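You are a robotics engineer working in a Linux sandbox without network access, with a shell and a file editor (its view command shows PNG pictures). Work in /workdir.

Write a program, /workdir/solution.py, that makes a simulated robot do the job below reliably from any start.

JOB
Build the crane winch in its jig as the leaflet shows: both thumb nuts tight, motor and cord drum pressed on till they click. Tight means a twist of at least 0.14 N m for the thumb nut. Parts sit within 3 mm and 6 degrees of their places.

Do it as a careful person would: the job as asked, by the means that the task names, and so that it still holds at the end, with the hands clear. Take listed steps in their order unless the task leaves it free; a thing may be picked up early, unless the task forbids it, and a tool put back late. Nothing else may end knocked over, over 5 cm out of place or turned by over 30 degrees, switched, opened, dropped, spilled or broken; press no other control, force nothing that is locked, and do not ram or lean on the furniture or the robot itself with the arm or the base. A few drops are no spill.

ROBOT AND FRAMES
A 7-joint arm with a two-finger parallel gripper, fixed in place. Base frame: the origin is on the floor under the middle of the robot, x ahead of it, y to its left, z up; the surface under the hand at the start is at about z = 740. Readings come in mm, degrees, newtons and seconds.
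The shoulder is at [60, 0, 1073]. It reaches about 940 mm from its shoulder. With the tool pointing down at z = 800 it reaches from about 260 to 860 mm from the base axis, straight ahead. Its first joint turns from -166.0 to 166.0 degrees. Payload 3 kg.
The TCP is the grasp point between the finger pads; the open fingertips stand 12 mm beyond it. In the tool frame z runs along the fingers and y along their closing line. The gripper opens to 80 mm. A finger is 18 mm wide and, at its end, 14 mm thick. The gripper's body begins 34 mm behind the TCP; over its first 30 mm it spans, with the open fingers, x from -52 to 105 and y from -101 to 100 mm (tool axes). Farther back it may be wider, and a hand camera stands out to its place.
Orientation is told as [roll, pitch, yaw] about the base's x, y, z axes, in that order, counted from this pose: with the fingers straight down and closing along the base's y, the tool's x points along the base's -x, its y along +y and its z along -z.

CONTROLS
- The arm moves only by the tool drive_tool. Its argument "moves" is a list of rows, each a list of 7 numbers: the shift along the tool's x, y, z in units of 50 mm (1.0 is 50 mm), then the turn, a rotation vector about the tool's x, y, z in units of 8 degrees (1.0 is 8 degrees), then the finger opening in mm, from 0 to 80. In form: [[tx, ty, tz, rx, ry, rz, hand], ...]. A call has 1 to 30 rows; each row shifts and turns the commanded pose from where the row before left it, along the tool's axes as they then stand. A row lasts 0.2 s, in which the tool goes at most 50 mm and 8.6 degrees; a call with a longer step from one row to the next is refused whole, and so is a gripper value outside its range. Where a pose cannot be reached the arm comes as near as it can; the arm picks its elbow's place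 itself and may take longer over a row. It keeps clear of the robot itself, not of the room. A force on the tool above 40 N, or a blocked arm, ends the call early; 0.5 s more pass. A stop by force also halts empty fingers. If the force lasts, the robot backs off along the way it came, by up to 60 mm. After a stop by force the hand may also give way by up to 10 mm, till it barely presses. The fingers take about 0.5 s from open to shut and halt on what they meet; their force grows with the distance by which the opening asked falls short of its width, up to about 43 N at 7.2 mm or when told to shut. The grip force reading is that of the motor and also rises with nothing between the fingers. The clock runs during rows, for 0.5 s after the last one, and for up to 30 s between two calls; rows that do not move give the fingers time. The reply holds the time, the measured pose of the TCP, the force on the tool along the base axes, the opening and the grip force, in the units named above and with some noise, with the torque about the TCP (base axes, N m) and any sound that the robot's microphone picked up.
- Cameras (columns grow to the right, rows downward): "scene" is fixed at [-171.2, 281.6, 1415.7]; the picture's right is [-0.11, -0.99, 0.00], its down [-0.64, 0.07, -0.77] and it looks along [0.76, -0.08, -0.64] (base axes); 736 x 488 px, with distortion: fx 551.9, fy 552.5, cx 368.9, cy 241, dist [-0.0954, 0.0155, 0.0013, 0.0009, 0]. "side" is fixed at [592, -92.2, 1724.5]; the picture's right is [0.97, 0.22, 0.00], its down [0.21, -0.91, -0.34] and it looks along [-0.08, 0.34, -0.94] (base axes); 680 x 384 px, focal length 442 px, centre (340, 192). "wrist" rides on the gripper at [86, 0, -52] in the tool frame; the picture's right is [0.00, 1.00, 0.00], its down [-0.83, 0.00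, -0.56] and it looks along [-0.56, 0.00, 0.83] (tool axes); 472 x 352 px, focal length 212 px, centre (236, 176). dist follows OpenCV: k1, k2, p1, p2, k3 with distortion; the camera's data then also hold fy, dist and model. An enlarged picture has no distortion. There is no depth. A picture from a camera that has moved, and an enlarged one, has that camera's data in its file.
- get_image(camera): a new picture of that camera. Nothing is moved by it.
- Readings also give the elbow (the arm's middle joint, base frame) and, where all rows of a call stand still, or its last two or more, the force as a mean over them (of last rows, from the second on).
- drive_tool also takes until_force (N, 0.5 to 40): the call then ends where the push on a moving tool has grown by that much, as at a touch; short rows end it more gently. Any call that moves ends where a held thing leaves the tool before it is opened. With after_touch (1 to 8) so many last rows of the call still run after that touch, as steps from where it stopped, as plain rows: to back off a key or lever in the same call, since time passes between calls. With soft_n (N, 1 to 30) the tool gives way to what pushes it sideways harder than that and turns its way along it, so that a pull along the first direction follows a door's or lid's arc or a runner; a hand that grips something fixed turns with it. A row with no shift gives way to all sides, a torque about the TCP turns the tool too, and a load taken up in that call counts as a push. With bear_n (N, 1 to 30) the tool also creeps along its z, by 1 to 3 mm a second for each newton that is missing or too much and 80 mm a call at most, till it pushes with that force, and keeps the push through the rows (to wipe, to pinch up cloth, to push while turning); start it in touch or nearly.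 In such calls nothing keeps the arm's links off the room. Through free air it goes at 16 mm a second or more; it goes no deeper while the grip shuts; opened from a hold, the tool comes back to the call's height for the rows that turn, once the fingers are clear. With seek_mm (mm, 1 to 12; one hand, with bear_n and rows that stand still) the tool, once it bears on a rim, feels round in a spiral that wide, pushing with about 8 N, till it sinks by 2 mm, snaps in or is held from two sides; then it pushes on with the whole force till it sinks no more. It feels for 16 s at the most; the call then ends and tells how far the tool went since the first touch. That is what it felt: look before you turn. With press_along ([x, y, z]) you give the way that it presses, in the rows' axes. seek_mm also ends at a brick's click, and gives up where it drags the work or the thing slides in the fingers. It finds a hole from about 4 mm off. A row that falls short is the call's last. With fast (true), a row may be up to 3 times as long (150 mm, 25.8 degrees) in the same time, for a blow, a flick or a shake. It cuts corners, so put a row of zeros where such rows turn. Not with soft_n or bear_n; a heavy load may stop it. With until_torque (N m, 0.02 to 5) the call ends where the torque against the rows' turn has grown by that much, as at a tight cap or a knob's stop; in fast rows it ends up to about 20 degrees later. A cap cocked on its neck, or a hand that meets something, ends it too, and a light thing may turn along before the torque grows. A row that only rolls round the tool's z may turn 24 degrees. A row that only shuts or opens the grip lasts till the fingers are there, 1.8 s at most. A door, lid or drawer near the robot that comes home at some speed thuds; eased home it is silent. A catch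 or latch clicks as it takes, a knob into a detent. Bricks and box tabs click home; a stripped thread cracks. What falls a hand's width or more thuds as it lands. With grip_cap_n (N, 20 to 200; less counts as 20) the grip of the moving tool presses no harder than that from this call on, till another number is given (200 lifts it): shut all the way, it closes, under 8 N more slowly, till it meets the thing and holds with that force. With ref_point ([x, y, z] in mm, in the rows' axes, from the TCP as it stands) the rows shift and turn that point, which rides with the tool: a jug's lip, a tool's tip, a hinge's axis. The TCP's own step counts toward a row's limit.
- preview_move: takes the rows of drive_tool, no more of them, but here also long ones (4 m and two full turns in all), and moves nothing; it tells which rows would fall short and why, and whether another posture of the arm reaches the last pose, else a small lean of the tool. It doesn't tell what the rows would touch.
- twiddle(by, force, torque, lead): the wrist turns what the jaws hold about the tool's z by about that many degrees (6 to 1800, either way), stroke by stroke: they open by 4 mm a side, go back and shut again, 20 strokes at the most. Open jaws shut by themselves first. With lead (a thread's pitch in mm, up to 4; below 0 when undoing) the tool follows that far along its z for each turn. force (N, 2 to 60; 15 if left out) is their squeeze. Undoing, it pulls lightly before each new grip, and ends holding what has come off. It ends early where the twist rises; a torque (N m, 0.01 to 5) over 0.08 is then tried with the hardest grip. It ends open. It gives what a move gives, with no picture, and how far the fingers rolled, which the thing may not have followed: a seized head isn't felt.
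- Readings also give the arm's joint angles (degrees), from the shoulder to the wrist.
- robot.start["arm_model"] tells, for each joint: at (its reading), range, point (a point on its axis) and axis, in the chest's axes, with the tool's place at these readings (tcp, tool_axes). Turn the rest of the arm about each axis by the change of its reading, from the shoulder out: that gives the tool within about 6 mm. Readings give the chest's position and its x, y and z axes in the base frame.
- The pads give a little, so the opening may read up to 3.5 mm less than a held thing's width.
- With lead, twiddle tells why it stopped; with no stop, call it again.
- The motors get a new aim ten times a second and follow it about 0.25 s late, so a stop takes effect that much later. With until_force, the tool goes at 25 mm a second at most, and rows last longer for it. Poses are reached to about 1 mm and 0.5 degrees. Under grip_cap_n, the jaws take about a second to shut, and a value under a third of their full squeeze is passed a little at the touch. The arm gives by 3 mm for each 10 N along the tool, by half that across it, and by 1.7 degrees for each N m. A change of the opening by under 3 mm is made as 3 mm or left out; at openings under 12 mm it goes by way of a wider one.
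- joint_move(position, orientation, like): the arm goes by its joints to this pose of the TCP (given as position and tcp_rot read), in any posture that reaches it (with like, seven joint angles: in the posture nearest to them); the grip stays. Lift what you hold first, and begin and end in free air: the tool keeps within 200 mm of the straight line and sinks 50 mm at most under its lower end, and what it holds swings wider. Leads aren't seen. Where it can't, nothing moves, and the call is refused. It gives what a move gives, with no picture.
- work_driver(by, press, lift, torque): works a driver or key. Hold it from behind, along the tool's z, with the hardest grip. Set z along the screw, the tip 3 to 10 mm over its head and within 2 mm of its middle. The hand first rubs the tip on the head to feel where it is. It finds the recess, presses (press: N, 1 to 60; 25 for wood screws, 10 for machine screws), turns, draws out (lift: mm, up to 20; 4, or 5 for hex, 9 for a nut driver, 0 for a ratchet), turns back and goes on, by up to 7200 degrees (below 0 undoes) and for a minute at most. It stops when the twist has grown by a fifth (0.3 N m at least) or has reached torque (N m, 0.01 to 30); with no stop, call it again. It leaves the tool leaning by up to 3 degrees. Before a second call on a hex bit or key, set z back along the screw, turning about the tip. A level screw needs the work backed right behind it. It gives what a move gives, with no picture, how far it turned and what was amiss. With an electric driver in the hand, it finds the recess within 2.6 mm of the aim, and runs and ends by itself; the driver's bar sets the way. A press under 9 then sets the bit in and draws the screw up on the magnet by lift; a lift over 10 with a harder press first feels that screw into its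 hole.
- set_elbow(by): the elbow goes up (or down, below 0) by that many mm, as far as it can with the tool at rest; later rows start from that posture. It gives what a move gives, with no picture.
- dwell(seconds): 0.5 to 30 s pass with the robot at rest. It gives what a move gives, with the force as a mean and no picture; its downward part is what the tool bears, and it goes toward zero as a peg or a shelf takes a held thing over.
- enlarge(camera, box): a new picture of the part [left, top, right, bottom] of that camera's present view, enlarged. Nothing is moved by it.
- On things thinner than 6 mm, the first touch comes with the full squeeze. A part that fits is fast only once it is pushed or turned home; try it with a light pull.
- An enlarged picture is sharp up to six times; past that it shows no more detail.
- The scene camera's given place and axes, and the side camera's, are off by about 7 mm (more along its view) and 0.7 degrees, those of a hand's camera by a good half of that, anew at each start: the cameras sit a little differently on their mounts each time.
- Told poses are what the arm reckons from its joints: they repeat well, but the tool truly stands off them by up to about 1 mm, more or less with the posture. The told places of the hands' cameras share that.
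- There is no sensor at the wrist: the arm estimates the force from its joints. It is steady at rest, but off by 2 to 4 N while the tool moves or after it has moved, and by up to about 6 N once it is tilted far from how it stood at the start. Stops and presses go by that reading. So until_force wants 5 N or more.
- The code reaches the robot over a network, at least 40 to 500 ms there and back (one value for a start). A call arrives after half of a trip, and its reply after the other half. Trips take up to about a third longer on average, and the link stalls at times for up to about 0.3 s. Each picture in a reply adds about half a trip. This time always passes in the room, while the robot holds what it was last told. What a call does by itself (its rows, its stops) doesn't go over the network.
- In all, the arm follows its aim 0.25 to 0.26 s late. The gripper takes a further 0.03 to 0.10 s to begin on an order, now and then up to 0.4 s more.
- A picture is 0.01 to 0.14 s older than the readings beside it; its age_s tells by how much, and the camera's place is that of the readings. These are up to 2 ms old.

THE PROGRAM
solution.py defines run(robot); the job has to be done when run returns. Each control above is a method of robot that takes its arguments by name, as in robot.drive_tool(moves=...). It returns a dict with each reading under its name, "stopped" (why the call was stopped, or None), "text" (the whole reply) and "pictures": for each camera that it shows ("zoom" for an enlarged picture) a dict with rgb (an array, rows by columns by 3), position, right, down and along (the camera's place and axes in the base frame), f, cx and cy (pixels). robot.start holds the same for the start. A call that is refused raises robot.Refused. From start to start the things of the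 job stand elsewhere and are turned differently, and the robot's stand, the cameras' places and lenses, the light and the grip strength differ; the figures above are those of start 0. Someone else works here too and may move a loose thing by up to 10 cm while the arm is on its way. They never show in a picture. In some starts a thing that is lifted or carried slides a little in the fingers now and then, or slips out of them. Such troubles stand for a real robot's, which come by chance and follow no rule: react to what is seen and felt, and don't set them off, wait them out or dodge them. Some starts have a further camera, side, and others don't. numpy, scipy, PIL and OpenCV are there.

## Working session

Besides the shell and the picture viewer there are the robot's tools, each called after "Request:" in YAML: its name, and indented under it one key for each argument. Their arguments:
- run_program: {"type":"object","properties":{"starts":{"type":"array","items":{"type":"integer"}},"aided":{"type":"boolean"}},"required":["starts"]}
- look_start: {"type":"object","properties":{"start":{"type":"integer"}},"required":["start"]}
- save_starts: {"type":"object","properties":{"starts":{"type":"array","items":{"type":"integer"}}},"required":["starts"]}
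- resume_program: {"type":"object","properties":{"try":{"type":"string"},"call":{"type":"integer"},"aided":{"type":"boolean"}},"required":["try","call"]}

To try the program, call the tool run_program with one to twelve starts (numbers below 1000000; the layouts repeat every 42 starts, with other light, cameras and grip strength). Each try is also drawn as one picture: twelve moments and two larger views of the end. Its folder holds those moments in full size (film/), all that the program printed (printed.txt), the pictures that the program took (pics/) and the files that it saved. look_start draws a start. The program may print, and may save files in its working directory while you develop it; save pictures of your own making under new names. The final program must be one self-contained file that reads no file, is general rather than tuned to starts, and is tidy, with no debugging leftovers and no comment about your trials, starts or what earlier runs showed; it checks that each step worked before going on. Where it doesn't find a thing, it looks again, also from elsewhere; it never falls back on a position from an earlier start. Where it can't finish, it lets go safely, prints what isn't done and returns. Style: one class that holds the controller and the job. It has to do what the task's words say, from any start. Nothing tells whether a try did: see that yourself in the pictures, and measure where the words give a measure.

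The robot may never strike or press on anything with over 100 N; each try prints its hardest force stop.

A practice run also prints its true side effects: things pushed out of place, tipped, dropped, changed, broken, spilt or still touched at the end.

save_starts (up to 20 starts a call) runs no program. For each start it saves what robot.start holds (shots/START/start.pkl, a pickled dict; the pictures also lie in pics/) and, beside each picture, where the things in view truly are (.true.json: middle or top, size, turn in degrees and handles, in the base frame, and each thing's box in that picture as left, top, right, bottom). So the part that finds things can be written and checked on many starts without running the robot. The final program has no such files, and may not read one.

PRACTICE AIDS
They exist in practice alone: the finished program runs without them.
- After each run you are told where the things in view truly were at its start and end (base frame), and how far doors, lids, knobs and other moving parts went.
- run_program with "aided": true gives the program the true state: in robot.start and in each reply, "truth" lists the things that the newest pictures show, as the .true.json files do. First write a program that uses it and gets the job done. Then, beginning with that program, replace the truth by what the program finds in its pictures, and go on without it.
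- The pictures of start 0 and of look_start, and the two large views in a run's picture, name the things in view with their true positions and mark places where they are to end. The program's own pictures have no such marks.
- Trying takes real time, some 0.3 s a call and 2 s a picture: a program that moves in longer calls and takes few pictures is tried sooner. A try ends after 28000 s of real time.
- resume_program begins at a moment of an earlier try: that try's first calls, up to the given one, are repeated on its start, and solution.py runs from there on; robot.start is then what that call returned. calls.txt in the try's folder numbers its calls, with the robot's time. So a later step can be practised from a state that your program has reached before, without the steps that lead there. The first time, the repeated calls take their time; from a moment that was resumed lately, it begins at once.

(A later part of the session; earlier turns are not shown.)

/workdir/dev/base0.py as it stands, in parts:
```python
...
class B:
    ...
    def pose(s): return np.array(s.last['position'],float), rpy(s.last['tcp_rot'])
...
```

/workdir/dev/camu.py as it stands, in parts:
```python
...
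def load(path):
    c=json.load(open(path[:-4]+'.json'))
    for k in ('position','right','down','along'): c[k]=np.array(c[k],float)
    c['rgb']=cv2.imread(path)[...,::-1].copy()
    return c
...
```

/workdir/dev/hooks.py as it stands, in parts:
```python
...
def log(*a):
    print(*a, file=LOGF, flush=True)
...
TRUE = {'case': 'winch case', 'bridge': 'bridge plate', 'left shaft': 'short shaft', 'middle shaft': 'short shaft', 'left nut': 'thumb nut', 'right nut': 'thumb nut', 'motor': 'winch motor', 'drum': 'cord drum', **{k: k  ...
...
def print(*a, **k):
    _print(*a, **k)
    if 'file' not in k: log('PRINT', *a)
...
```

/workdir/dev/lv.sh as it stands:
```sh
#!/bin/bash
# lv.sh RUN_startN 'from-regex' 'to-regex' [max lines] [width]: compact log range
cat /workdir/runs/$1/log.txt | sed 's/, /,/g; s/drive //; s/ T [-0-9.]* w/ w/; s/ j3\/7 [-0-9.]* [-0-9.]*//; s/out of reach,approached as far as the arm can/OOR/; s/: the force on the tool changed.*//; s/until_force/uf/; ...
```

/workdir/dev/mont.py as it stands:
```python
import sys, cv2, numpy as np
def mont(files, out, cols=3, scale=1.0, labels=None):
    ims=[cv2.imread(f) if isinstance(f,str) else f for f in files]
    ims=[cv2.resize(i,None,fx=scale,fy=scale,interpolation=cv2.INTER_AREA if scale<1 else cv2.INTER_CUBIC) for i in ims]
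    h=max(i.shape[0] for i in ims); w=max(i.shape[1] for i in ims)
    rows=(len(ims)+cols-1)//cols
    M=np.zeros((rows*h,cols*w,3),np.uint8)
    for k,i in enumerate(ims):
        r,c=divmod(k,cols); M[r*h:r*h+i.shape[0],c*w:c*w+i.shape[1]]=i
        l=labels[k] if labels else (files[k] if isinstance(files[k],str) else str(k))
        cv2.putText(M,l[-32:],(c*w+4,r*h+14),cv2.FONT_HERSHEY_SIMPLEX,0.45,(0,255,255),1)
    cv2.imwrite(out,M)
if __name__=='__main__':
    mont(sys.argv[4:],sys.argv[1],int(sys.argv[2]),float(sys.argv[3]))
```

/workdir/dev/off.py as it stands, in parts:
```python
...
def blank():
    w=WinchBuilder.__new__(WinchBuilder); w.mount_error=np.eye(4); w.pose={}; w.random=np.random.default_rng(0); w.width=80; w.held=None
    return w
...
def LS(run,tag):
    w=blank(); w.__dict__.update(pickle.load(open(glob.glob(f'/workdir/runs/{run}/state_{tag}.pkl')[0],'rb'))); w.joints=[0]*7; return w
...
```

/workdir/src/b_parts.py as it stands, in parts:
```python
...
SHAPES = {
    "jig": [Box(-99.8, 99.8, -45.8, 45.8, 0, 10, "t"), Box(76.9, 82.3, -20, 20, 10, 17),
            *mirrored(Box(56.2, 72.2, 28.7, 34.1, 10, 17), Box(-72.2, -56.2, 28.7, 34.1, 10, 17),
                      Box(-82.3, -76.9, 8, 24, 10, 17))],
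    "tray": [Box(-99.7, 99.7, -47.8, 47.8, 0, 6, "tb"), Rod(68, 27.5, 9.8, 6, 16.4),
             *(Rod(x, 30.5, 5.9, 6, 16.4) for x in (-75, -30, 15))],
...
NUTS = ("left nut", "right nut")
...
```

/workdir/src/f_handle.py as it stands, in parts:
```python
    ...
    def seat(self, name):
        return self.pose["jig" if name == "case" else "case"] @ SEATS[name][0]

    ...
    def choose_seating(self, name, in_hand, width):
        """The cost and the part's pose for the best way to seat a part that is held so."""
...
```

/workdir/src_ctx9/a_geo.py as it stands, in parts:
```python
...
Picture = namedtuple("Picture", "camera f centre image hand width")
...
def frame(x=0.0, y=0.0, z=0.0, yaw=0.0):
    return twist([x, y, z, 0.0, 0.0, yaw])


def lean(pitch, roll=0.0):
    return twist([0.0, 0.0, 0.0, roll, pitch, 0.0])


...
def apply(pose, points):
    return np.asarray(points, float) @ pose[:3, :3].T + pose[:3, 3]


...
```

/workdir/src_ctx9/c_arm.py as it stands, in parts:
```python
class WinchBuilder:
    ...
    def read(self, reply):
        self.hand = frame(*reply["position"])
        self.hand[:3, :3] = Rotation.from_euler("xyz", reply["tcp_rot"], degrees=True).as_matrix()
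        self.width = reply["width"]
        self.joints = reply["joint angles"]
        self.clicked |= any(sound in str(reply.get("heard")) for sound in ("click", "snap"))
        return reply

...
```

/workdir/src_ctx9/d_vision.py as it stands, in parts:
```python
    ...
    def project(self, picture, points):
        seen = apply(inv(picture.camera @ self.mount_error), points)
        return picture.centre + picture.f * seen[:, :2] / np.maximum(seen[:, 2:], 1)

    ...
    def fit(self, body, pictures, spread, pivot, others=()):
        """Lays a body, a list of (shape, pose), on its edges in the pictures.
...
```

```bash
cd /workdir && cat > dev/lw.sh <<'EOF'
#!/bin/bash
# lw.sh RUN_startN part [lines]: recovery story of one part
awk "/>> mount $2/,/<< mount $2/" /workdir/runs/$1/log.txt | awk '/^#/{last=$0} /PRINT Trying/{if(last!=p)print last; p=last} /PRINT|FOUND|GRIP|TRUE moved|<< fish|put_down|HEARD/{print}' | sed 's/, /,/g; s/drive //; s/ T [-0-9.]* w/ w/; s/ j3\/7 [-0-9.]* [-0-9.]*//; s/: the force on the tool changed.*//; s/until_force/uf/; s/stopped in row/STOP/; s/PRINT Trying again://; s/<< put_down//' | uniq | cut -c1-${4:-150} | head -${3:-40}
EOF
chmod +x dev/lw.sh; dev/lw.sh 039_start91 'white gear' 32; echo; dev/lw.sh 039_start102 motor 18; echo;  dev/lw.sh 039_start132 'green gear' 36
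```

```text
#159 t305 n12  p [-18.96,0.02,105.5] [0.0,0.0,179.8] F [1.9,0.3,-0.3] w 41.6 g 0.1  
 LAB dropped the white gear at row 10 of 14.
    TRUE moved white gear [82.6,130.9,9.4] yaw -83.1 tilt 49
   FOUND white gear at [82.6,130.5,10.2] tilt 49.0 yaw -22
   GRIP white gear at [82.6,130.5,10.2] tilt 49.0 yaw -22 pitch -26 roll 0 wrist -53 in-hand tilt 23 hold [-0.9,-0.0,20.2] (42,37) 4.5s
#197 t429 n6 {'uf': 10} p [90.94,128.86,28.9] [-0.7,-25.5,158.5] F [1.4,-1.2,0.3] w 41.6 g 0.0 STOP 6
 the fingers met something beside the white gear.
   FOUND white gear at [82.8,130.8,9.7] tilt 49.0 yaw -22
   GRIP white gear at [82.8,130.8,9.7] tilt 49.0 yaw -22 pitch 30 roll 0 wrist 128 in-hand tilt 19 hold [-0.8,-0.0,20.7] (42,37) 4.6s
#207 t459 n6 {'uf': 10} p [90.04,128.36,26.2] [0.0,30.1,-21.8] F [-1.4,-1.7,0.0] w 41.6 g 0.0 STOP 5
 the fingers met something beside the white gear.
   FOUND white gear at [83.1,131.2,9.8] tilt 49.5 yaw -18
   GRIP white gear at [83.1,131.2,9.8] tilt 49.5 yaw -18 pitch -25 roll 0 wrist -56 in-hand tilt 24 hold [-4.0,0.0,22.8] (42,37) 3.8s
#217 t492 n6 {'uf': 10} p [90.14,130.36,28.1] [-0.3,-25.5,162.5] F [2.9,-1.3,3.2] w 41.6 g 0.1 STOP 6
 the fingers met something beside the white gear.
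   FOUND white gear at [83.2,131.4,9.6] tilt 49.5 yaw -18
   GRIP white gear at [83.2,131.4,9.6] tilt 49.5 yaw -18 pitch 30 roll 0 wrist 124 in-hand tilt 19 hold [-0.8,-0.0,20.7] (42,37) 3.9s
#227 t521 n6 {'uf': 10} p [90.24,129.46,25.1] [-0.1,30.1,-17.9] F [1.1,-1.7,0.2] w 41.6 g 0.0 STOP 5
 the fingers met something beside the white gear.
   FOUND white gear at [82.9,131.1,10.1] tilt 49.5 yaw -18
   GRIP white gear at [82.9,131.1,10.1] tilt 49.5 yaw -18 pitch -26 roll 0 wrist -57 in-hand tilt 24 hold [-4.0,0.0,22.8] (42,37) 4.3s
    TRUE moved white gear [-19.6,0.0,31.4] yaw -73.1 tilt 0

    TRUE moved thumb nut [66.1,-0.3,58.0] yaw -164.9 tilt 0
#330 t602 n5  p [251.73,13.78,122.9] [-0.2,30.0,180.5] F [-0.2,0.7,-0.2] w 22.0 g 0.0  
 LAB dropped the motor at row 3 of 21.
    TRUE moved winch motor [299.4,-11.3,13.0] yaw -47.9 tilt 90
   FOUND motor at [299.1,-12.7,12.6] tilt 90.0 yaw 38
   GRIP motor at [299.1,-12.7,12.6] tilt 90.0 yaw 38 pitch -25 roll 5 wrist 47 in-hand tilt 64 hold [9.2,0.0,30.7] (27.2,15.2) 0.2s
#350 t714 n6 {'uf': 10} p [290.95,-20.54,31.6] [5.2,-25.8,40.1] F [-0.4,0.9,1.4] w 27.2 g 0.0 STOP 5
 the fingers met something beside the motor.
   FOUND motor at [300.2,-13.0,14.1] tilt 81.0 yaw -131
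   GRIP motor at [300.2,-13.0,14.1] tilt 81.0 yaw -131 pitch -25 roll -3 wrist 42 in-hand tilt 55 hold [-6.4,0.0,31.7] (27.2,15.2) 0.2s
#360 t762 n6 {'uf': 10} p [291.65,-21.25,30.1] [-3.1,-25.5,48.0] F [0.0,0.3,2.1] w 27.0 g 0.1 STOP 6
 the fingers met something beside the motor.
   FOUND motor at [299.2,-12.4,13.3] tilt 90.0 yaw -147
   GRIP motor at [299.2,-12.4,13.3] tilt 90.0 yaw -147 pitch -25 roll 9 wrist 48 in-hand tilt 64 hold [-11.7,0.0,30.7] (27.2,15.2) 0.1s
#372 t814 n6 {'uf': 10} p [291.37,-22.24,32.5] [10.2,-25.4,37.9] F [-0.4,1.1,2.3] w 26.8 g 0.1 STOP 6
 the fingers met something beside the motor.
   FOUND motor at [299.3,-13.1,13.0] tilt 90.0 yaw -139
   GRIP motor at [299.3,-13.1,13.0] tilt 90.0 yaw -139 pitch -25 roll 2 wrist 46 in-hand tilt 64 hold [-9.2,0.0,30.7] (27.2,15.2) 0.2s

#134 t273 n18  p [261.37,17.4,105.2] [0.0,-10.4,43.3] F [-0.2,-1.9,-0.6] w 0.0 g 18.8 STOP 5: the held thing left the tool; the commanded pose is  
 the green gear slipped out of the fingers.
    TRUE moved green gear [260.9,34.4,15.9] yaw -10.7 tilt 180
   FOUND green gear at [261.2,33.3,12.8] tilt 5.6 yaw 150
   GRIP green gear at [261.2,33.3,12.8] tilt 5.6 yaw 150 pitch -12 roll -5 wrist 5 in-hand tilt 15 hold [-0.5,0.9,19.4] (49,37) 19.6s
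#257 t514 n11 {'uf': 12} p [3.15,0.83,62.7] [0.0,-14.9,14.9] F [-0.8,-1.9,1.8] w 21.0 g 24.6 STOP 5
 the green gear slipped out of the fingers.
    TRUE moved green gear [-11.1,-11.7,27.9] yaw -14.7 tilt 132
   FOUND green gear at [-11.8,-10.0,27.0] tilt 51.3 yaw -69
<< fish_out None
#276 t590 n6 {'uf': 10} p [-11.65,-7.6,58.3] [0.6,-0.3,15.1] F [-0.5,-3.3,0.2] w 27.4 g 0.0 STOP 3
 the green gear lies where it cannot be gripped well.
   FOUND green gear at [-11.9,-10.2,25.7] tilt 47.7 yaw -65
<< fish_out green gear
#289 t646 n3  p [-11.93,-7.04,35.9] [0.0,0.0,194.8] F [0.9,0.2,0.8] w 19.7 g 25.1  
 the green gear lies where it cannot be gripped well.
>> put_down
  
    TRUE moved winch case [78.1,-140.6,22.9] yaw -14.7 tilt 0
    TRUE moved long shaft [111.4,-149.6,31.9] yaw -153.7 tilt 0
    TRUE moved short shaft [86.6,-143.4,20.9] yaw 177.3 tilt 3
    TRUE moved short shaft [63.2,-135.7,20.9] yaw 149.3 tilt 3
    TRUE moved red gear [111.4,-149.6,21.9] yaw 152.3 tilt 0
    TRUE moved green gear [69.6,-146.3,19.9] yaw -26.7 tilt 104
   FOUND green gear at [69.8,-147.6,20.8] tilt 102.7 yaw 72
   GRIP green gear at [69.8,-147.6,20.8] tilt 102.7 yaw 72 pitch 46 roll 0 wrist 28 in-hand tilt 57 hold [-3.7,0.0,14.6] (49,37) 1.2s
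#304 t687 n6 {'uf': 10} p [71.17,-142.32,33.9] [-0.7,45.7,71.5] F [0.5,-2.0,0.4] w 49.4 g 0.0 STOP 5
 the fingers met something beside the green gear.
    TRUE moved winch case [81.6,-142.7,22.9] yaw -15.7 tilt 0
    TRUE moved long shaft [114.9,-153.1,31.9] yaw -162.7 tilt 1
    TRUE moved short shaft [89.4,-144.8,19.9] yaw 176.3 tilt 0
    TRUE moved short shaft [66.8,-137.8,20.9] yaw 149.3 tilt 3
    TRUE moved red gear [115.6,-152.4,21.9] yaw 151.3 tilt 0
    TRUE moved green gear [73.2,-148.4,19.9] yaw -26.7 tilt 104
   FOUND green gear at [73.3,-149.4,19.7] tilt 105.1 yaw 73
   GRIP green gear at [73.3,-149.4,19.7] tilt 105.1 yaw 73 pitch 46 roll 0 wrist 26 in-hand tilt 60 hold [-3.8,0.0,14.5] (49,37) 0.9s
```

```bash
cd /workdir && dev/lw.sh 039_start126 'motor' 75 130 | grep -v '^#\|^  *$\|put_down'; echo; dev/lw.sh 039_start126 'red gear' 22
```

```text
    TRUE moved thumb nut [67.0,0.1,57.5] yaw -179.9 tilt 0
 LAB dropped the motor at row 13 of 19.
    TRUE moved winch motor [17.4,56.6,11.5] yaw 150.1 tilt 97
   FOUND motor at [16.7,57.3,11.0] tilt 96.0 yaw -96
   GRIP motor at [16.7,57.3,11.0] tilt 96.0 yaw -96 pitch 29 roll -10 wrist 20 in-hand tilt 66 hold [9.6,-0.0,30.1] (27.2,15.2) 0.
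 the motor has to be gripped anew.
    TRUE moved winch motor [65.9,-108.8,9.5] yaw 30.1 tilt 90
   FOUND motor at [65.2,-108.5,10.0] tilt 90.0 yaw -48
   GRIP motor at [65.2,-108.5,10.0] tilt 90.0 yaw -48 pitch 29 roll 11 wrist -23 in-hand tilt 60 hold [11.9,-0.0,31.1] (27.2,15.2)
 the motor has to be gripped anew.
    TRUE moved winch motor [63.0,-105.9,9.5] yaw 30.1 tilt 90
   FOUND motor at [62.4,-105.2,9.7] tilt 90.0 yaw -49
   GRIP motor at [62.4,-105.2,9.7] tilt 90.0 yaw -49 pitch 15 roll 11 wrist -21 in-hand tilt 75 hold [8.4,0.0,29.9] (27.2,15.2) 0.
 the motor has to be gripped anew.
    TRUE moved winch motor [65.9,-117.2,9.5] yaw -148.9 tilt 90
   FOUND motor at [65.7,-116.8,9.5] tilt 90.0 yaw -70
   GRIP motor at [65.7,-116.8,9.5] tilt 90.0 yaw -70 pitch 29 roll -11 wrist -18 in-hand tilt 60 hold [9.4,0.0,31.1] (27.2,15.2) 0
 the motor has to be gripped anew.
    TRUE moved winch motor [59.5,-106.7,9.5] yaw -150.9 tilt 90
   FOUND motor at [59.2,-106.6,9.5] tilt 90.0 yaw -71
   GRIP motor at [59.2,-106.6,9.5] tilt 90.0 yaw -71 pitch 29 roll -10 wrist -15 in-hand tilt 60 hold [9.4,0.0,31.1] (27.2,15.2) 0
 the motor has to be gripped anew.
   FOUND motor at [60.4,-106.4,9.4] tilt 90.0 yaw -67
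   GRIP motor at [60.4,-106.4,9.4] tilt 90.0 yaw -67 pitch 30 roll -9 wrist -19 in-hand tilt 60 hold [9.4,0.0,31.1] (27.2,15.2) 0.
 the motor has to be gripped anew.
    TRUE moved winch motor [65.9,-113.0,9.5] yaw -149.9 tilt 90
   FOUND motor at [65.1,-112.3,9.7] tilt 90.0 yaw -72
   GRIP motor at [65.1,-112.3,9.7] tilt 90.0 yaw -72 pitch 29 roll -12 wrist -16 in-hand tilt 60 hold [9.4,-0.0,31.1] (27.2,15.2) 
 the fingers missed the motor.
    TRUE moved winch motor [10.1,-136.5,6.5] yaw -136.9 tilt 90
   FOUND motor at [9.0,-135.7,7.1] tilt 90.0 yaw -48
   GRIP motor at [9.0,-135.7,7.1] tilt 90.0 yaw -48 pitch 30 roll -2 wrist -29 in-hand tilt 60 hold [9.4,0.0,31.1] (27.2,15.2) 0.4
 the motor has to be gripped anew.
    TRUE moved winch motor [68.7,-118.7,6.5] yaw -128.9 tilt 90
   FOUND motor at [68.3,-118.3,7.2] tilt 90.0 yaw -41
   GRIP motor at [68.3,-118.3,7.2] tilt 90.0 yaw -41 pitch -12 roll 2 wrist 138 in-hand tilt 78 hold [8.1,-0.0,29.7] (27.2,15.2) 0
 the motor has to be gripped anew.
    TRUE moved winch motor [57.4,-118.7,6.5] yaw -101.9 tilt 90
   FOUND motor at [57.3,-119.0,8.5] tilt 84.7 yaw -179
<< fish_out motor
 the motor lies where it cannot be gripped well.
    TRUE moved winch motor [60.2,-122.9,6.5] yaw -177.9 tilt 90
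   FOUND motor at [59.0,-123.0,7.1] tilt 90.0 yaw -89
   GRIP motor at [59.0,-123.0,7.1] tilt 90.0 yaw -89 pitch 30 roll -3 wrist 6 in-hand tilt 60 hold [9.4,-0.0,31.1] (27.2,15.2) 0.3
 the motor has to be gripped anew.

#112 t193 n5  p [195.45,55.86,129.9] [0.3,0.1,56.7] F [0.9,-0.5,-0.3] w 16.0 g 0.0  
 LAB dropped the red gear at row 3 of 14.
    TRUE moved red gear [224.6,54.9,22.5] yaw -175.9 tilt 38
   FOUND red gear at [222.9,55.4,24.2] tilt 40.1 yaw -59
   GRIP red gear at [222.9,55.4,24.2] tilt 40.1 yaw -59 pitch -26 roll 0 wrist -24 in-hand tilt 15 hold [-7.1,0.0,16.3] (53,41) 10.8s
#130 t253 n3  p [222.95,57.13,34.3] [-0.1,-25.3,120.6] F [-0.2,1.7,1.5] w 36.9 g 40.5  
 the fingers missed the red gear.
    TRUE moved red gear [224.6,54.9,20.5] yaw -179.9 tilt 27
   FOUND red gear at [223.3,55.4,21.4] tilt 29.2 yaw -58
   GRIP red gear at [223.3,55.4,21.4] tilt 29.2 yaw -58 pitch -25 roll 0 wrist -26 in-hand tilt 4 hold [-4.9,0.0,17.5] (53,41) 13.6s
#142 t300 n3  p [223.87,56.92,31.1] [-0.4,-25.4,122.5] F [0.0,1.0,1.0] w 36.9 g 40.0  
 the fingers missed the red gear.
   FOUND red gear at [224.0,55.2,21.8] tilt 29.1 yaw -56
   GRIP red gear at [224.0,55.2,21.8] tilt 29.1 yaw -56 pitch -25 roll 0 wrist -28 in-hand tilt 4 hold [-4.9,0.0,17.5] (53,41) 14.4s
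#154 t348 n3  p [224.44,56.92,31.3] [-0.2,-25.5,124.6] F [0.8,0.2,0.0] w 36.9 g 39.6  
 the fingers missed the red gear.
   FOUND red gear at [225.3,54.4,21.2] tilt 27.5 yaw -54
   GRIP red gear at [225.3,54.4,21.2] tilt 27.5 yaw -54 pitch -26 roll 0 wrist -30 in-hand tilt 2 hold [-4.5,0.0,17.6] (53,41) 14.3s
    TRUE moved red gear [31.0,-0.7,31.5] yaw -169.9 tilt 0
```

```bash
cd /workdir && cat dev/rv.py; ls runs/039_start102/r*.pkl | tail -20 | tr '\n' ' '; cat dev/off.py
```

```text
# rv.py RUN:N ... -> raw pictures (top) of recognise calls
import sys,pickle,cv2,numpy as np,glob
rows=[]
for a in sys.argv[1:]:
    run,n=a.split(':'); d=pickle.load(open(f'/workdir/runs/{run}/r{int(n):03d}.pkl','rb'))
    ims=[cv2.imdecode(p[3],1)[::-1,::-1,::-1] for p in d['pictures']]
    ov=cv2.imread(f'/workdir/runs/{run}/r{int(n):03d}.jpg')[:,:472]
    rows.append(np.hstack(([ov]+ims+[0*ov]*3)[:4]))
m=np.vstack(rows); cv2.imwrite('/workdir/dev/m1.png',cv2.resize(m,None,fx=.8,fy=.8,interpolation=cv2.INTER_AREA))
runs/039_start102/r269.pkl runs/039_start102/r285.pkl runs/039_start102/r302.pkl runs/039_start102/r338.pkl runs/039_start102/r340.pkl runs/039_start102/r347.pkl runs/039_start102/r357.pkl runs/039_start102/r368.pkl runs/039_start102/r379.pkl runs/039_start102/r389.pkl runs/039_start102/r400.pkl runs/039_start102/r414.pkl runs/039_start102/r425.pkl runs/039_start102/r435.pkl runs/039_start102/r446.pkl runs/039_start102/r459.pkl runs/039_start102/r472.pkl runs/039_start102/r485.pkl runs/039_start102/r499.pkl runs/039_start102/r513.pkl # offline harness
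import sys,pickle,glob,json,time
sys.path.insert(0,'/workdir/dev')
from mont import mont
import os
src=''.join(open(f).read() for f in sorted(glob.glob('/workdir/src/[a-y]_*.py')))
if 'class WinchBuilder' not in src: src=src.replace('    # ------------------------------------------------------------------ pictures','class WinchBuilder:\n    #',1)
exec(compile(src,'winch','exec'))
def blank():
    w=WinchBuilder.__new__(WinchBuilder); w.mount_error=np.eye(4); w.pose={}; w.random=np.random.default_rng(0); w.width=80; w.held=None
    return w
def LP(w,run,n):
    f=glob.glob(f'/workdir/runs/{run}/v{n:03d}_*.pkl')[0]
    p,r=pickle.load(open(f,'rb')); w.width=r['width']; return w.develop(p)
def overlay(w,pic,body,others=(),k=1.5):
    im=cv2.resize(np.clip(pic.image,0,255).astype('u1')[...,::-1],None,fx=k,fy=k,interpolation=cv2.INTER_CUBIC)
    uv,n,_,_=w.edges(pic,body,others,np.eye(4))
    if len(uv):
        off,cl=w.nearest_edges(pic.image,uv,n,1.5)
        for a,o,c in zip(uv,off,cl):
            cv2.circle(im,tuple(np.round(((a+.5)*k-.5)*16).astype(int)),13,(255,255,0) if abs(o)<1 and c>.4 else (255,0,255),-1,cv2.LINE_AA,4)
    return im[::-1,::-1].copy()
def truth(s):
    out={}
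    for f in glob.glob(f'/workdir/shots/{s}/pics/*.true.json'):
        for t in json.load(open(f))['things']: out[(t['name'],tuple(t['centre']))]=t
    return list(out.values())
def LF(run,n):
    d=pickle.load(open(glob.glob(f'/workdir/runs/{run}*/f{n:03d}.pkl')[0],'rb'))
    mk=lambda L:[([globals()[x[0]](*x[1:]) for x in s],p) for s,p in L]
    d['body'],d['others']=mk(d['body']),mk(d['others'])
    d['pictures']=[Picture(*p)._replace(image=cv2.imdecode(p[3],1).astype('f4')) for p in d['pictures']]
    w=blank(); w.mount_error=d['mount']; w.floor=d['floor']
    return w,d
def refine(cases,make,P,spread,sd=0.4,quiet=False,show=None,hunt=True):
    """cases: list of (w,picture,pose,others); make(P)->shape; joint LSQ of P and each pose."""
    P=dict(P); P0=dict(P); keys=list(P); spread=np.maximum(spread,1e-4); n=len(keys)
    poses=[(w.fit([(make(P),T)],[p],spread,T,o)[0] if hunt else np.eye(4))@T for w,p,T,o in cases]
    for reach in (4,3,3,2,2,1.5,1.5):
        A=np.diag(np.r_[[sd**-2.]*n,np.tile(spread**-2,len(cases))]); 
        g=np.r_[[(P0[k]-P[k])/sd**2 for k in keys],np.concatenate([-untwist(inv(c[2])@T)/spread**2 for c,T in zip(cases,poses)])]; qs=[]
        for i,((w,p,_,o),T) in enumerate(zip(cases,poses)):
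            uv,nr,sl,sc=w.edges(p,[(make(P),T)],o,T); J=np.zeros((len(uv),len(g)))
            for j,k in enumerate(keys):
                u2=w.edges(p,[(make({**P,k:P[k]+1e-7}),T)],o,T)[0]
                if len(u2)==len(uv): J[:,j]=((u2-uv)*nr).sum(1)/1e-7
            J[:,n+6*i:n+6*i+6]=np.einsum('ni,nij->nj',nr,sl)
            off,cl=w.nearest_edges(p.image,uv,nr,reach); wt=cl/(1+(off/(.5*reach))**2)**2/1.0
            A+=(J.T*wt)@J; g+=(J.T*wt)@off; qs.append(round(float((cl*(abs(off)<1)).mean()),2))
        x=np.linalg.solve(A,g)
        for j,k in enumerate(keys): P[k]+=x[j]
        poses=[T@twist(x[n+6*i:n+6*i+6]) for i,T in enumerate(poses)]
    s=np.sqrt(np.diag(inv(A)))
    print(' '.join(f'{k}={P[k]:.2f}({s[j]:.2f})' for j,k in enumerate(keys)),'q',qs)
    if not quiet:
        for c,T in zip(cases,poses): print('    ',np.round(untwist(inv(c[0].floor)@T),2).tolist())
    if show is not None: show+= [overlay(w,p,[(make(P),T)],o,1) for (w,p,_,o),T in zip(cases,poses)]
    return P
def case_of(run,n,fitted=True,i=0,pic=-1):
    w,d=LF(run,n); return (w,d['pictures'][pic],(d['motion'] if fitted else np.eye(4))@d['body'][i][1],d['others'])
def LS(run,tag):
    w=blank(); w.__dict__.update(pickle.load(open(glob.glob(f'/workdir/runs/{run}/state_{tag}.pkl')[0],'rb'))); w.joints=[0]*7; return w
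def describe(w,name,h):
    P=inv(w.floor)@h
    return f'at {np.round(P[:3,3],1)} yaw {yaw_of(P):.0f} pitch {-np.degrees(np.arcsin(h[2,0])):.0f} roll {np.degrees(np.arcsin(h[2,1])):.0f} wrist {w.wrist(h):.0f} in-hand tilt {tilt_of(inv(h)@w.pose[name]):.0f}'
```

```bash
cd /workdir && ls runs/039_start132/r*.pkl | head -8 | tr '\n' ' '; ls runs/039_start126/r*.pkl | head -30 | tr '\n' ' '; grep -m3 'REC.*green' runs/039_start132/log.txt; grep 'REC.*red' runs/039_start126/log.txt | head -4;  grep 'REC.*white' runs/039_start91/log.txt | tail -2
```

```text
runs/039_start132/r036.pkl runs/039_start132/r142.pkl runs/039_start132/r148.pkl runs/039_start132/r265.pkl runs/039_start132/r271.pkl runs/039_start132/r283.pkl runs/039_start132/r301.pkl runs/039_start132/r312.pkl runs/039_start126/r120.pkl runs/039_start126/r126.pkl runs/039_start126/r138.pkl runs/039_start126/r150.pkl runs/039_start126/r162.pkl runs/039_start126/r300.pkl runs/039_start126/r302.pkl runs/039_start126/r308.pkl runs/039_start126/r324.pkl runs/039_start126/r330.pkl runs/039_start126/r348.pkl runs/039_start126/r354.pkl runs/039_start126/r370.pkl runs/039_start126/r388.pkl runs/039_start126/r394.pkl runs/039_start126/r412.pkl runs/039_start126/r418.pkl runs/039_start126/r436.pkl runs/039_start126/r448.pkl runs/039_start126/r450.pkl runs/039_start126/r456.pkl runs/039_start126/r472.pkl runs/039_start126/r489.pkl runs/039_start126/r495.pkl runs/039_start126/r510.pkl runs/039_start126/r528.pkl runs/039_start126/r546.pkl runs/039_start126/r552.pkl runs/039_start126/r569.pkl runs/039_start126/r575.pkl    REC r142 green gear 3d [263.0, 19.0, 22.0] score 0.31 at [260.9, 33.9, 14.6] tilt 2.8 yaw 42 6.8s
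   REC r148 green gear 3d [261.0, 34.0, 27.0] score 0.33 at [260.9, 33.6, 13.8] tilt 4.1 yaw 107 7.2s
   REC r265 green gear 3d [5.0, 1.0, 42.0] score 0.30 at [-12.2, -10.2, 26.0] tilt 50.3 yaw -57 9.6s
   REC r120 red gear 3d [195.0, 56.0, 33.0] score 0.40 at [222.7, 55.8, 23.6] tilt 39.9 yaw -59 7.3s
   REC r126 red gear 3d [223.0, 55.0, 23.0] score 0.39 at [222.7, 55.3, 23.9] tilt 39.5 yaw -59 6.3s
   REC r138 red gear 3d [223.0, 55.0, 23.0] score 0.35 at [223.8, 55.4, 20.6] tilt 28.5 yaw -71 6.0s
   REC r150 red gear 3d [223.0, 55.0, 23.0] score 0.35 at [224.3, 55.4, 21.9] tilt 29.1 yaw -71 7.3s
   REC r224 white gear 3d [83.0, 131.0, 19.0] score 0.45 at [83.1, 131.2, 10.8] tilt 51.1 yaw -6 6.3s
   REC r234 white gear 3d [83.0, 131.0, 19.0] score 0.45 at [83.2, 130.8, 10.1] tilt 49.4 yaw -3 5.6s
```

```bash
cd /workdir && python dev/rv.py 039_start132:148 039_start102:347 039_start126:150 039_start91:234
```

```text
(no output)
```

View /workdir/dev/m1.png

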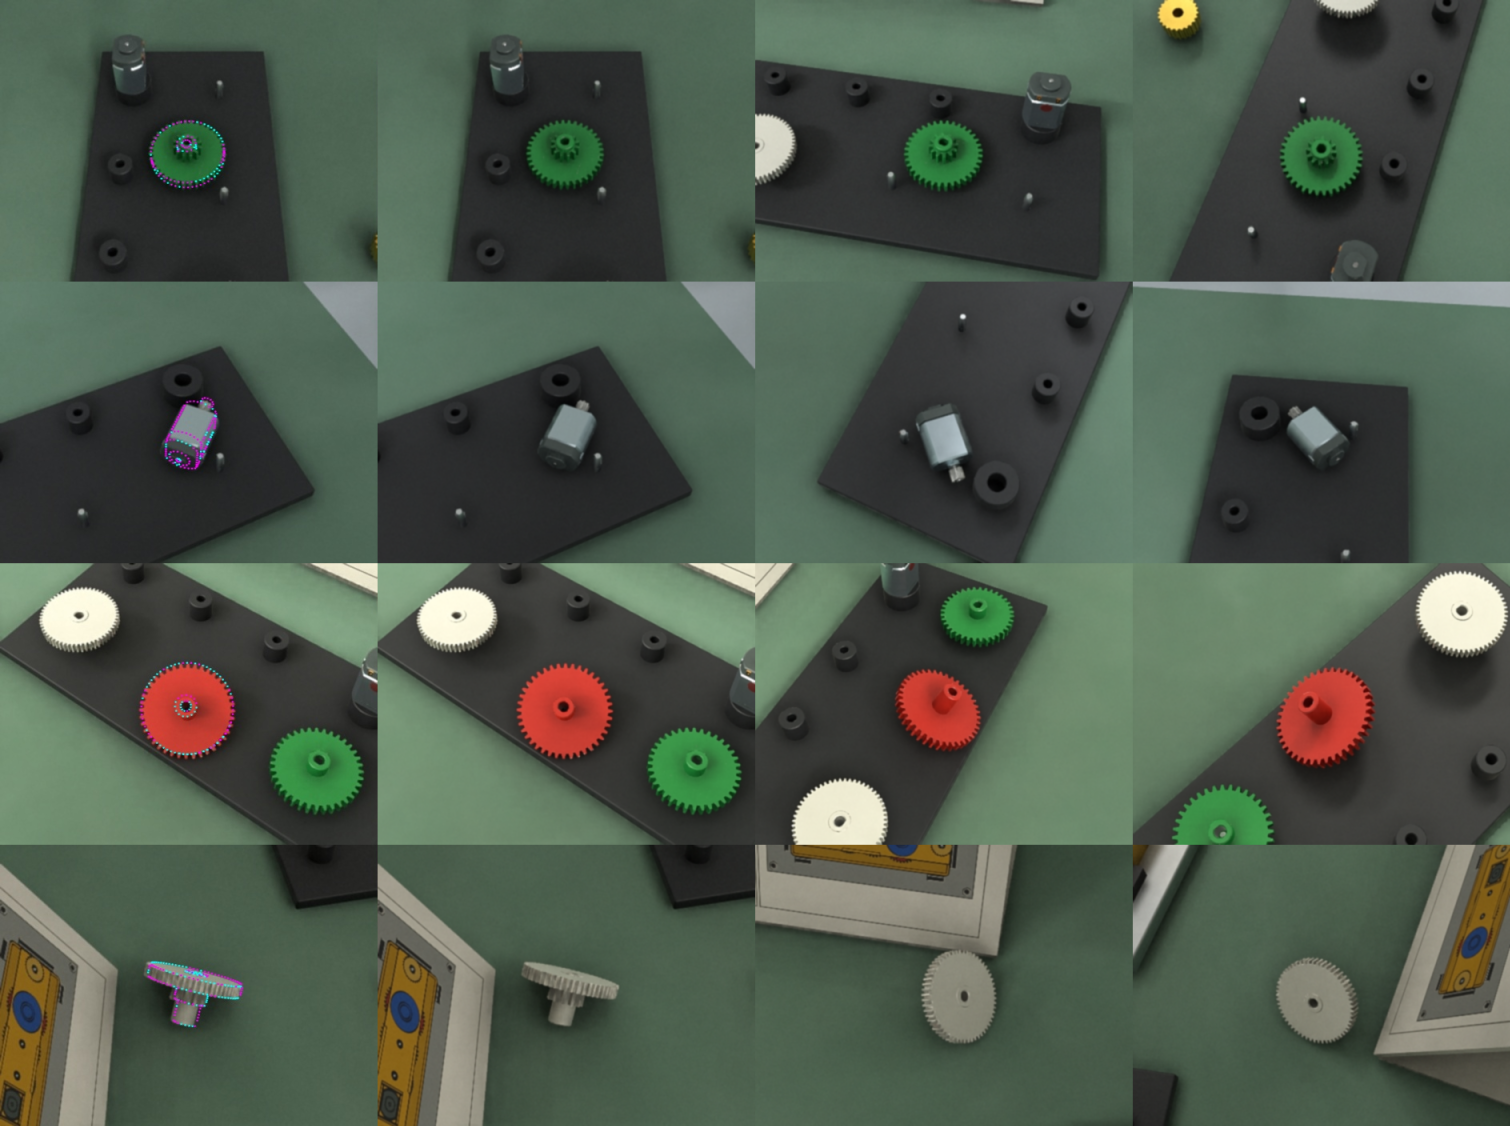

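```bash
cd /workdir && python dev/rv.py 039_start126:354 039_start126:456 039_start126:495; grep -n 'REC r\(354\|456\|495\|472\)' runs/039_start126/log.txt; dev/lv.sh 039_start126 'REC r354' 'comb motor' 1; awk '/REC r354/{f=1} f{print} /#36[6-9]/{if(f)exit}' runs/039_start126/log.txt | grep -v 'TRUE in' | cut -c1-170;  awk '/REC r456/{f=1} f{print} /#46[6-9]/{if(f)exit}' runs/039_start126/log.txt | grep -v 'TRUE in' | cut -c1-170
```

```text
574:   REC r354 motor 3d [62.0, -105.0, 18.0] score 0.34 at [62.0, -105.6, 9.7] tilt 91.8 yaw 134 23.9s
726:   REC r456 motor 3d [8.0, -134.0, 18.0] score 0.39 at [9.5, -136.0, 7.7] tilt 91.3 yaw 131 18.1s
753:   REC r472 motor 3d [71.0, -120.0, 18.0] score 0.39 at [67.8, -118.6, 7.7] tilt 91.2 yaw 143 16.9s
786:   REC r495 motor 3d [57.0, -117.0, 18.0] score 0.38 at [56.8, -119.1, 8.4] tilt 84.4 yaw 179 17.5s
   REC r354 motor 3d [62.0,-105.0,18.0] score 0.34 at [62.0,-105.6,9.7] tilt 91.8 yaw 134 23.9s
   REC r354 motor 3d [62.0, -105.0, 18.0] score 0.34 at [62.0, -105.6, 9.7] tilt 91.8 yaw 134 23.9s
   fit116 motor q=0.75 d [-0.18, -0.54, 0.1, 0.45, -2.18, -2.25] at [71.74, -121.5, 9.66] 131.1 tilt 89.8
<< comb motor  
   FOUND motor at [62.4, -105.2, 9.7] tilt 90.0 yaw -49
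>> pick motor
=== STATE grip354 after call 354
   GRIP motor at [62.4, -105.2, 9.7] tilt 90.0 yaw -49 pitch 15 roll 11 wrist -21 in-hand tilt 75 hold [8.4, 0.0, 29.9] (27.2, 15.2) 0.5s
#355 t895 drive n18  p [59.53, -94.7, 60.5] [11.6, 15.0, 122.6] F [-0.4, -0.3, -1.2] T 0.13 w 26.7 g 0.1 j3/7 -11.5 -60.3  
#356 t896 drive n2  p [60.1, -95.13, 38.8] [11.6, 15.0, 122.6] F [0.3, -1.1, -1.0] T 0.09 w 26.7 g 0.1 j3/7 -11.1 -60.3  
#357 t898 drive n7 {'until_force': 10} p [57.91, -94.92, 18.9] [11.6, 14.5, 123.1] F [-1.9, -1.5, 2.9] T 0.11 w 26.4 g 0.0 j3/7 -10.3 -60.7  
#358 t900 drive n3  p [58.19, -94.78, 18.8] [11.6, 14.6, 123.1] F [0.3, -1.3, 1.8] T 0.11 w 13.9 g 39.9 j3/7 -10.3 -60.6  
<< pick motor  
>> insert motor
#359 t902 drive n7  p [57.76, -95.2, 43.1] [11.6, 14.5, 123.1] F [-1.1, -0.7, -2.2] T 0.08 w 13.9 g 39.8 j3/7 -10.5 -60.6  
PRINT Trying again: the motor has to be gripped anew.
>> put_down
#360 t904 drive n4  p [57.62, -95.91, 67.4] [11.6, 14.6, 123.1] F [-1.1, 0.9, -1.8] T 0.05 w 13.9 g 40.3 j3/7 -10.7 -60.6  
#361 t907 drive n10  p [70.27, -121.34, 57.7] [-0.2, -32.6, 120.3] F [0.2, 1.1, 0.2] T -0.07 w 13.9 g 39.7 j3/7 21.6 -132.3  
#362 t911 drive n21 {'until_force': 6} p [70.48, -121.41, 30.1] [-0.2, -32.6, 120.3] F [0.2, 1.7, 2.9] T 0.09 w 13.9 g 40.1 j3/7 22.2 -136.0 stopped in row 16: the force 
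<< put_down  
#363 t912 drive n3  p [69.7, -120.77, 30.0] [-0.2, -32.6, 120.3] F [1.0, 1.3, 0.6] T 0.12 w 23.0 g 0.1 j3/7 22.3 -136.0  
#364 t914 drive n5  p [69.77, -120.7, 75.1] [-0.2, -32.6, 120.3] F [0.5, 0.6, 0.4] T 0.03 w 23.0 g 0.0 j3/7 21.6 -129.8  
>> comb motor
#365 t916 drive n11  p [84.18, -174.55, 173.9] [-0.1, -0.2, 105.1] F [-0.4, 1.4, 0.5] T 0.02 w 79.9 g 0.1 j3/7 14.2 -56.9  
    TRUE moved winch motor [65.9, -117.2, 9.5] yaw -148.9 tilt 90
#367 t920 drive n15  p [119.36, -99.38, 173.4] [0.1, -0.3, 205.1] F [-0.9, 0.0, 0.4] T 0.14 w 79.9 g 0.0 j3/7 21.8 -149.1  
   REC r456 motor 3d [8.0, -134.0, 18.0] score 0.39 at [9.5, -136.0, 7.7] tilt 91.3 yaw 131 18.1s
   fit124 motor q=0.72 d [0.56, 0.12, 0.6, -1.15, -1.98, 0.04] at [22.07, -149.16, 6.89] 132.0 tilt 89.3
<< comb motor  
   FOUND motor at [9.0, -135.7, 7.1] tilt 90.0 yaw -48
>> pick motor
=== STATE grip456 after call 456
   GRIP motor at [9.0, -135.7, 7.1] tilt 90.0 yaw -48 pitch 30 roll -2 wrist -29 in-hand tilt 60 hold [9.4, 0.0, 31.1] (27.2, 15.2) 0.4s
#457 t1302 drive n21  p [0.35, -126.52, 56.6] [-2.2, 30.0, 132.8] F [-1.8, -0.4, -0.5] T 0.15 w 26.9 g 0.1 j3/7 -18.2 -35.8  
#458 t1303 drive n2  p [0.63, -126.52, 36.5] [-2.2, 30.0, 132.8] F [-1.4, -0.4, 0.7] T 0.15 w 26.9 g 0.0 j3/7 -18.0 -34.6  
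#459 t1305 drive n6 {'until_force': 10} p [0.98, -126.73, 15.9] [-2.2, 30.0, 132.8] F [-0.9, 1.3, 0.0] T 0.21 w 26.9 g 0.0 j3/7 -17.8 -33.5  
#460 t1306 drive n3  p [0.91, -126.8, 15.9] [-2.2, 30.0, 132.8] F [-0.9, 1.4, -0.1] T 0.21 w 18.9 g 40.1 j3/7 -17.8 -33.5  
<< pick motor  
>> insert motor
#461 t1308 drive n7  p [1.13, -126.73, 41.0] [-2.2, 30.0, 132.8] F [-1.9, -0.8, -2.6] T 0.06 w 18.7 g 39.5 j3/7 -17.8 -34.9  
PRINT Trying again: the motor has to be gripped anew.
>> put_down
#462 t1310 drive n4  p [1.34, -126.8, 66.1] [-2.2, 30.0, 132.8] F [-2.3, 0.3, -2.0] T 0.19 w 18.7 g 40.7 j3/7 -17.7 -36.3  
#463 t1313 drive n12  p [73.31, -122.82, 59.6] [0.0, -34.3, 135.0] F [0.0, 3.1, 0.3] T 0.01 w 18.7 g 39.7 j3/7 31.6 -129.3  
#464 t1317 drive n21 {'until_force': 6} p [72.96, -121.9, 32.6] [0.0, -34.3, 135.0] F [0.8, 2.3, 0.9] T 0.03 w 18.7 g 40.2 j3/7 30.9 -130.8 stopped in row 15: the force o
<< put_down  
#465 t1319 drive n3  p [72.96, -121.9, 32.6] [0.0, -34.3, 135.0] F [0.9, 2.5, 0.3] T 0.03 w 27.7 g 0.1 j3/7 30.9 -130.7  
#466 t1320 drive n5  p [72.75, -121.97, 77.7] [0.0, -34.3, 135.0] F [0.1, 1.3, -0.4] T -0.03 w 27.7 g 0.1 j3/7 32.3 -128.0  
```

View /workdir/dev/m1.png

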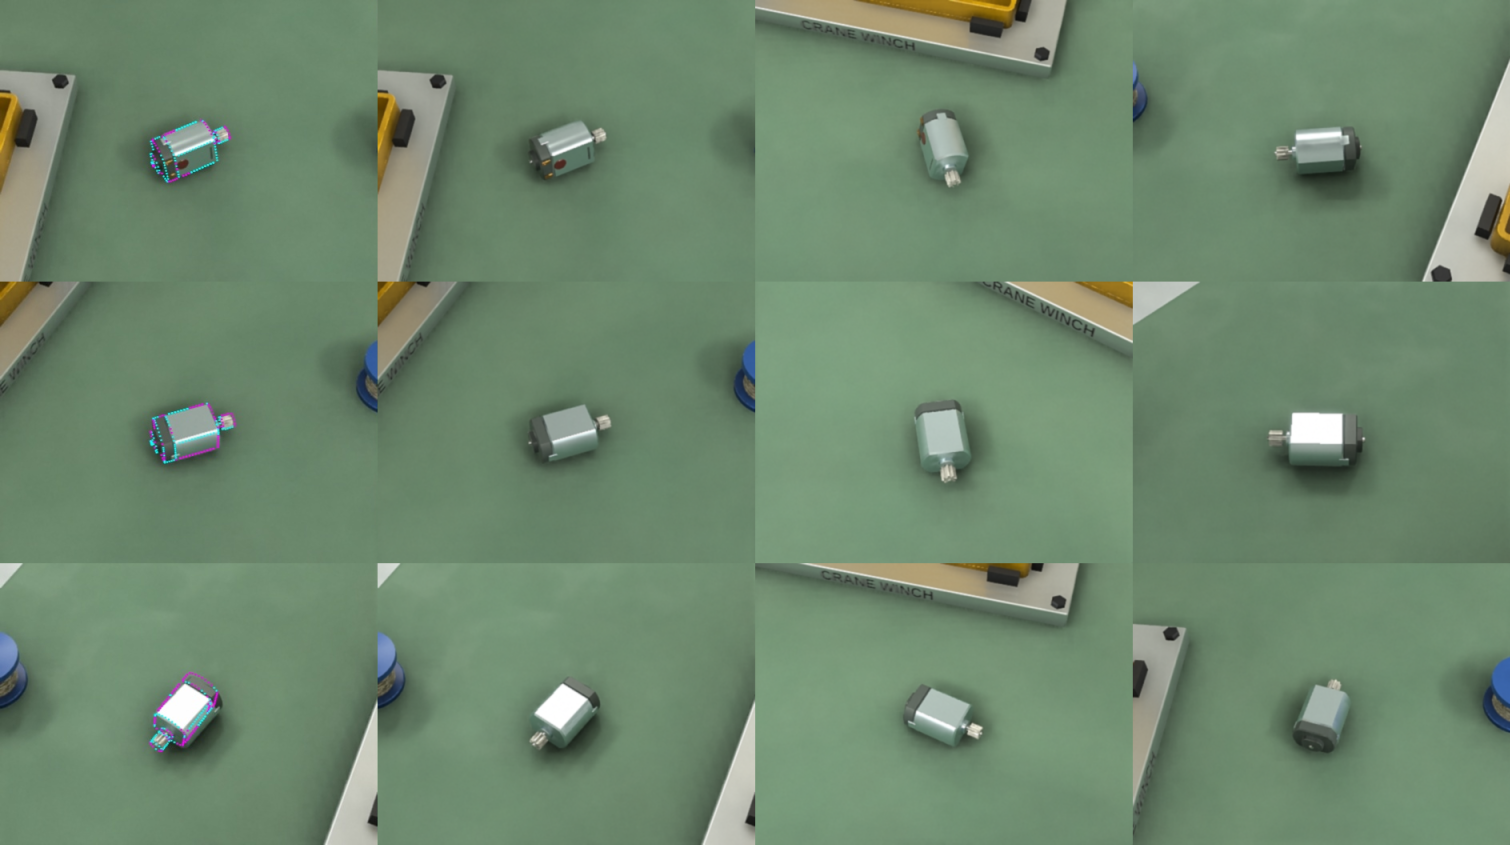

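```bash
cd /workdir && cat > dev/t1.py <<'EOF'
exec(open('dev/off.py').read())
def LR(run,n):
    d=pickle.load(open(f'/workdir/runs/{run}/r{n:03d}.pkl','rb')); w=blank(); w.mount_error=d['mount']; w.floor=d['floor']; w.pose=d['pose']; w.leaflet=d['leaflet']; w.built=d['built']; w.on_tray=d['on_tray']
    return w,d['name'],[Picture(*p)._replace(image=cv2.imdecode(p[3],1).astype('f4')) for p in d['pictures']],d['args'],d['out']
if __name__=='__main__':
    # peg height: overlay
    ims=[]
    for run,n in (('039_start102',347),('039_start132',148)):
        w,name,pics,args,out=LR(run,n)
        for p in pics:
            T=w.pose['tray']
            m,s=w.fit([(SHAPES['tray'],T)],[p],(1,1,.5,0,0,.5),T); T=m@T
            x=65
            im=cv2.resize(np.clip(p.image*2,0,255).astype('u1')[...,::-1],None,fx=4,fy=4,interpolation=cv2.INTER_CUBIC)
            for z in (6,12,16,20):
                a=np.linspace(0,6.3,16)
                for uv in w.project(p,apply(T,np.c_[x+2*np.cos(a),-20+2*np.sin(a),0*a+z])): cv2.circle(im,tuple(np.int32((uv+.5)*4)),1,(0,0,255) if z!=16 else (0,255,255),-1)
            c=np.int32(w.project(p,apply(T,[(x,-20,12)]))[0]*4); ims.append(cv2.getRectSubPix(im,(240,240),tuple(map(float,c)))[::-1,::-1])
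    cv2.imwrite('dev/m1.png',np.hstack(ims))
    for run,tag in (('039_start126','grip354'),('039_start102','grip347'),('039_start96','motor'),('039_start85','motor')):
      w=LS(run,tag); w.held='motor'
      for real in (0,1):
        if real:
            for nme in NUTS: w.pose[nme]=w.seat(nme)
        row=[]
        for side in (0,180):
            for t in (45,52,60,68,-45,-52,-60,-65):
                hand=frame(0,0,29,side)@lean(-t)@frame(-4,0,9*0+4)
                row.append(f'{t}:{min(w.choose_seating("motor",inv(hand),15)[0],999):.0f}')
            row.append('|')
        print(run,real,*row)
EOF
python dev/t1.py
```

```text
039_start126 0 45:999 52:999 60:999 68:999 -45:407 -52:999 -60:999 -65:999 | 45:999 52:999 60:999 68:999 -45:35 -52:32 -60:1 -65:1 |
039_start126 1 45:999 52:999 60:999 68:999 -45:407 -52:999 -60:999 -65:999 | 45:999 52:999 60:999 68:999 -45:35 -52:32 -60:1 -65:1 |
039_start102 0 45:999 52:999 60:999 68:999 -45:413 -52:999 -60:999 -65:999 | 45:999 52:999 60:999 68:999 -45:36 -52:32 -60:2 -65:2 |
039_start102 1 45:999 52:999 60:999 68:999 -45:413 -52:999 -60:999 -65:999 | 45:999 52:999 60:999 68:999 -45:36 -52:32 -60:2 -65:2 |
039_start96 0 45:999 52:999 60:999 68:999 -45:436 -52:999 -60:999 -65:999 | 45:999 52:999 60:999 68:999 -45:35 -52:32 -60:1 -65:1 |
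039_start96 1 45:999 52:999 60:999 68:999 -45:436 -52:999 -60:999 -65:999 | 45:999 52:999 60:999 68:999 -45:35 -52:32 -60:1 -65:1 |
039_start85 0 45:999 52:999 60:999 68:999 -45:485 -52:999 -60:999 -65:999 | 45:999 52:999 60:999 68:999 -45:35 -52:32 -60:1 -65:1 |
039_start85 1 45:999 52:999 60:999 68:999 -45:485 -52:999 -60:999 -65:999 | 45:999 52:999 60:999 68:999 -45:35 -52:32 -60:1 -65:1 |
```

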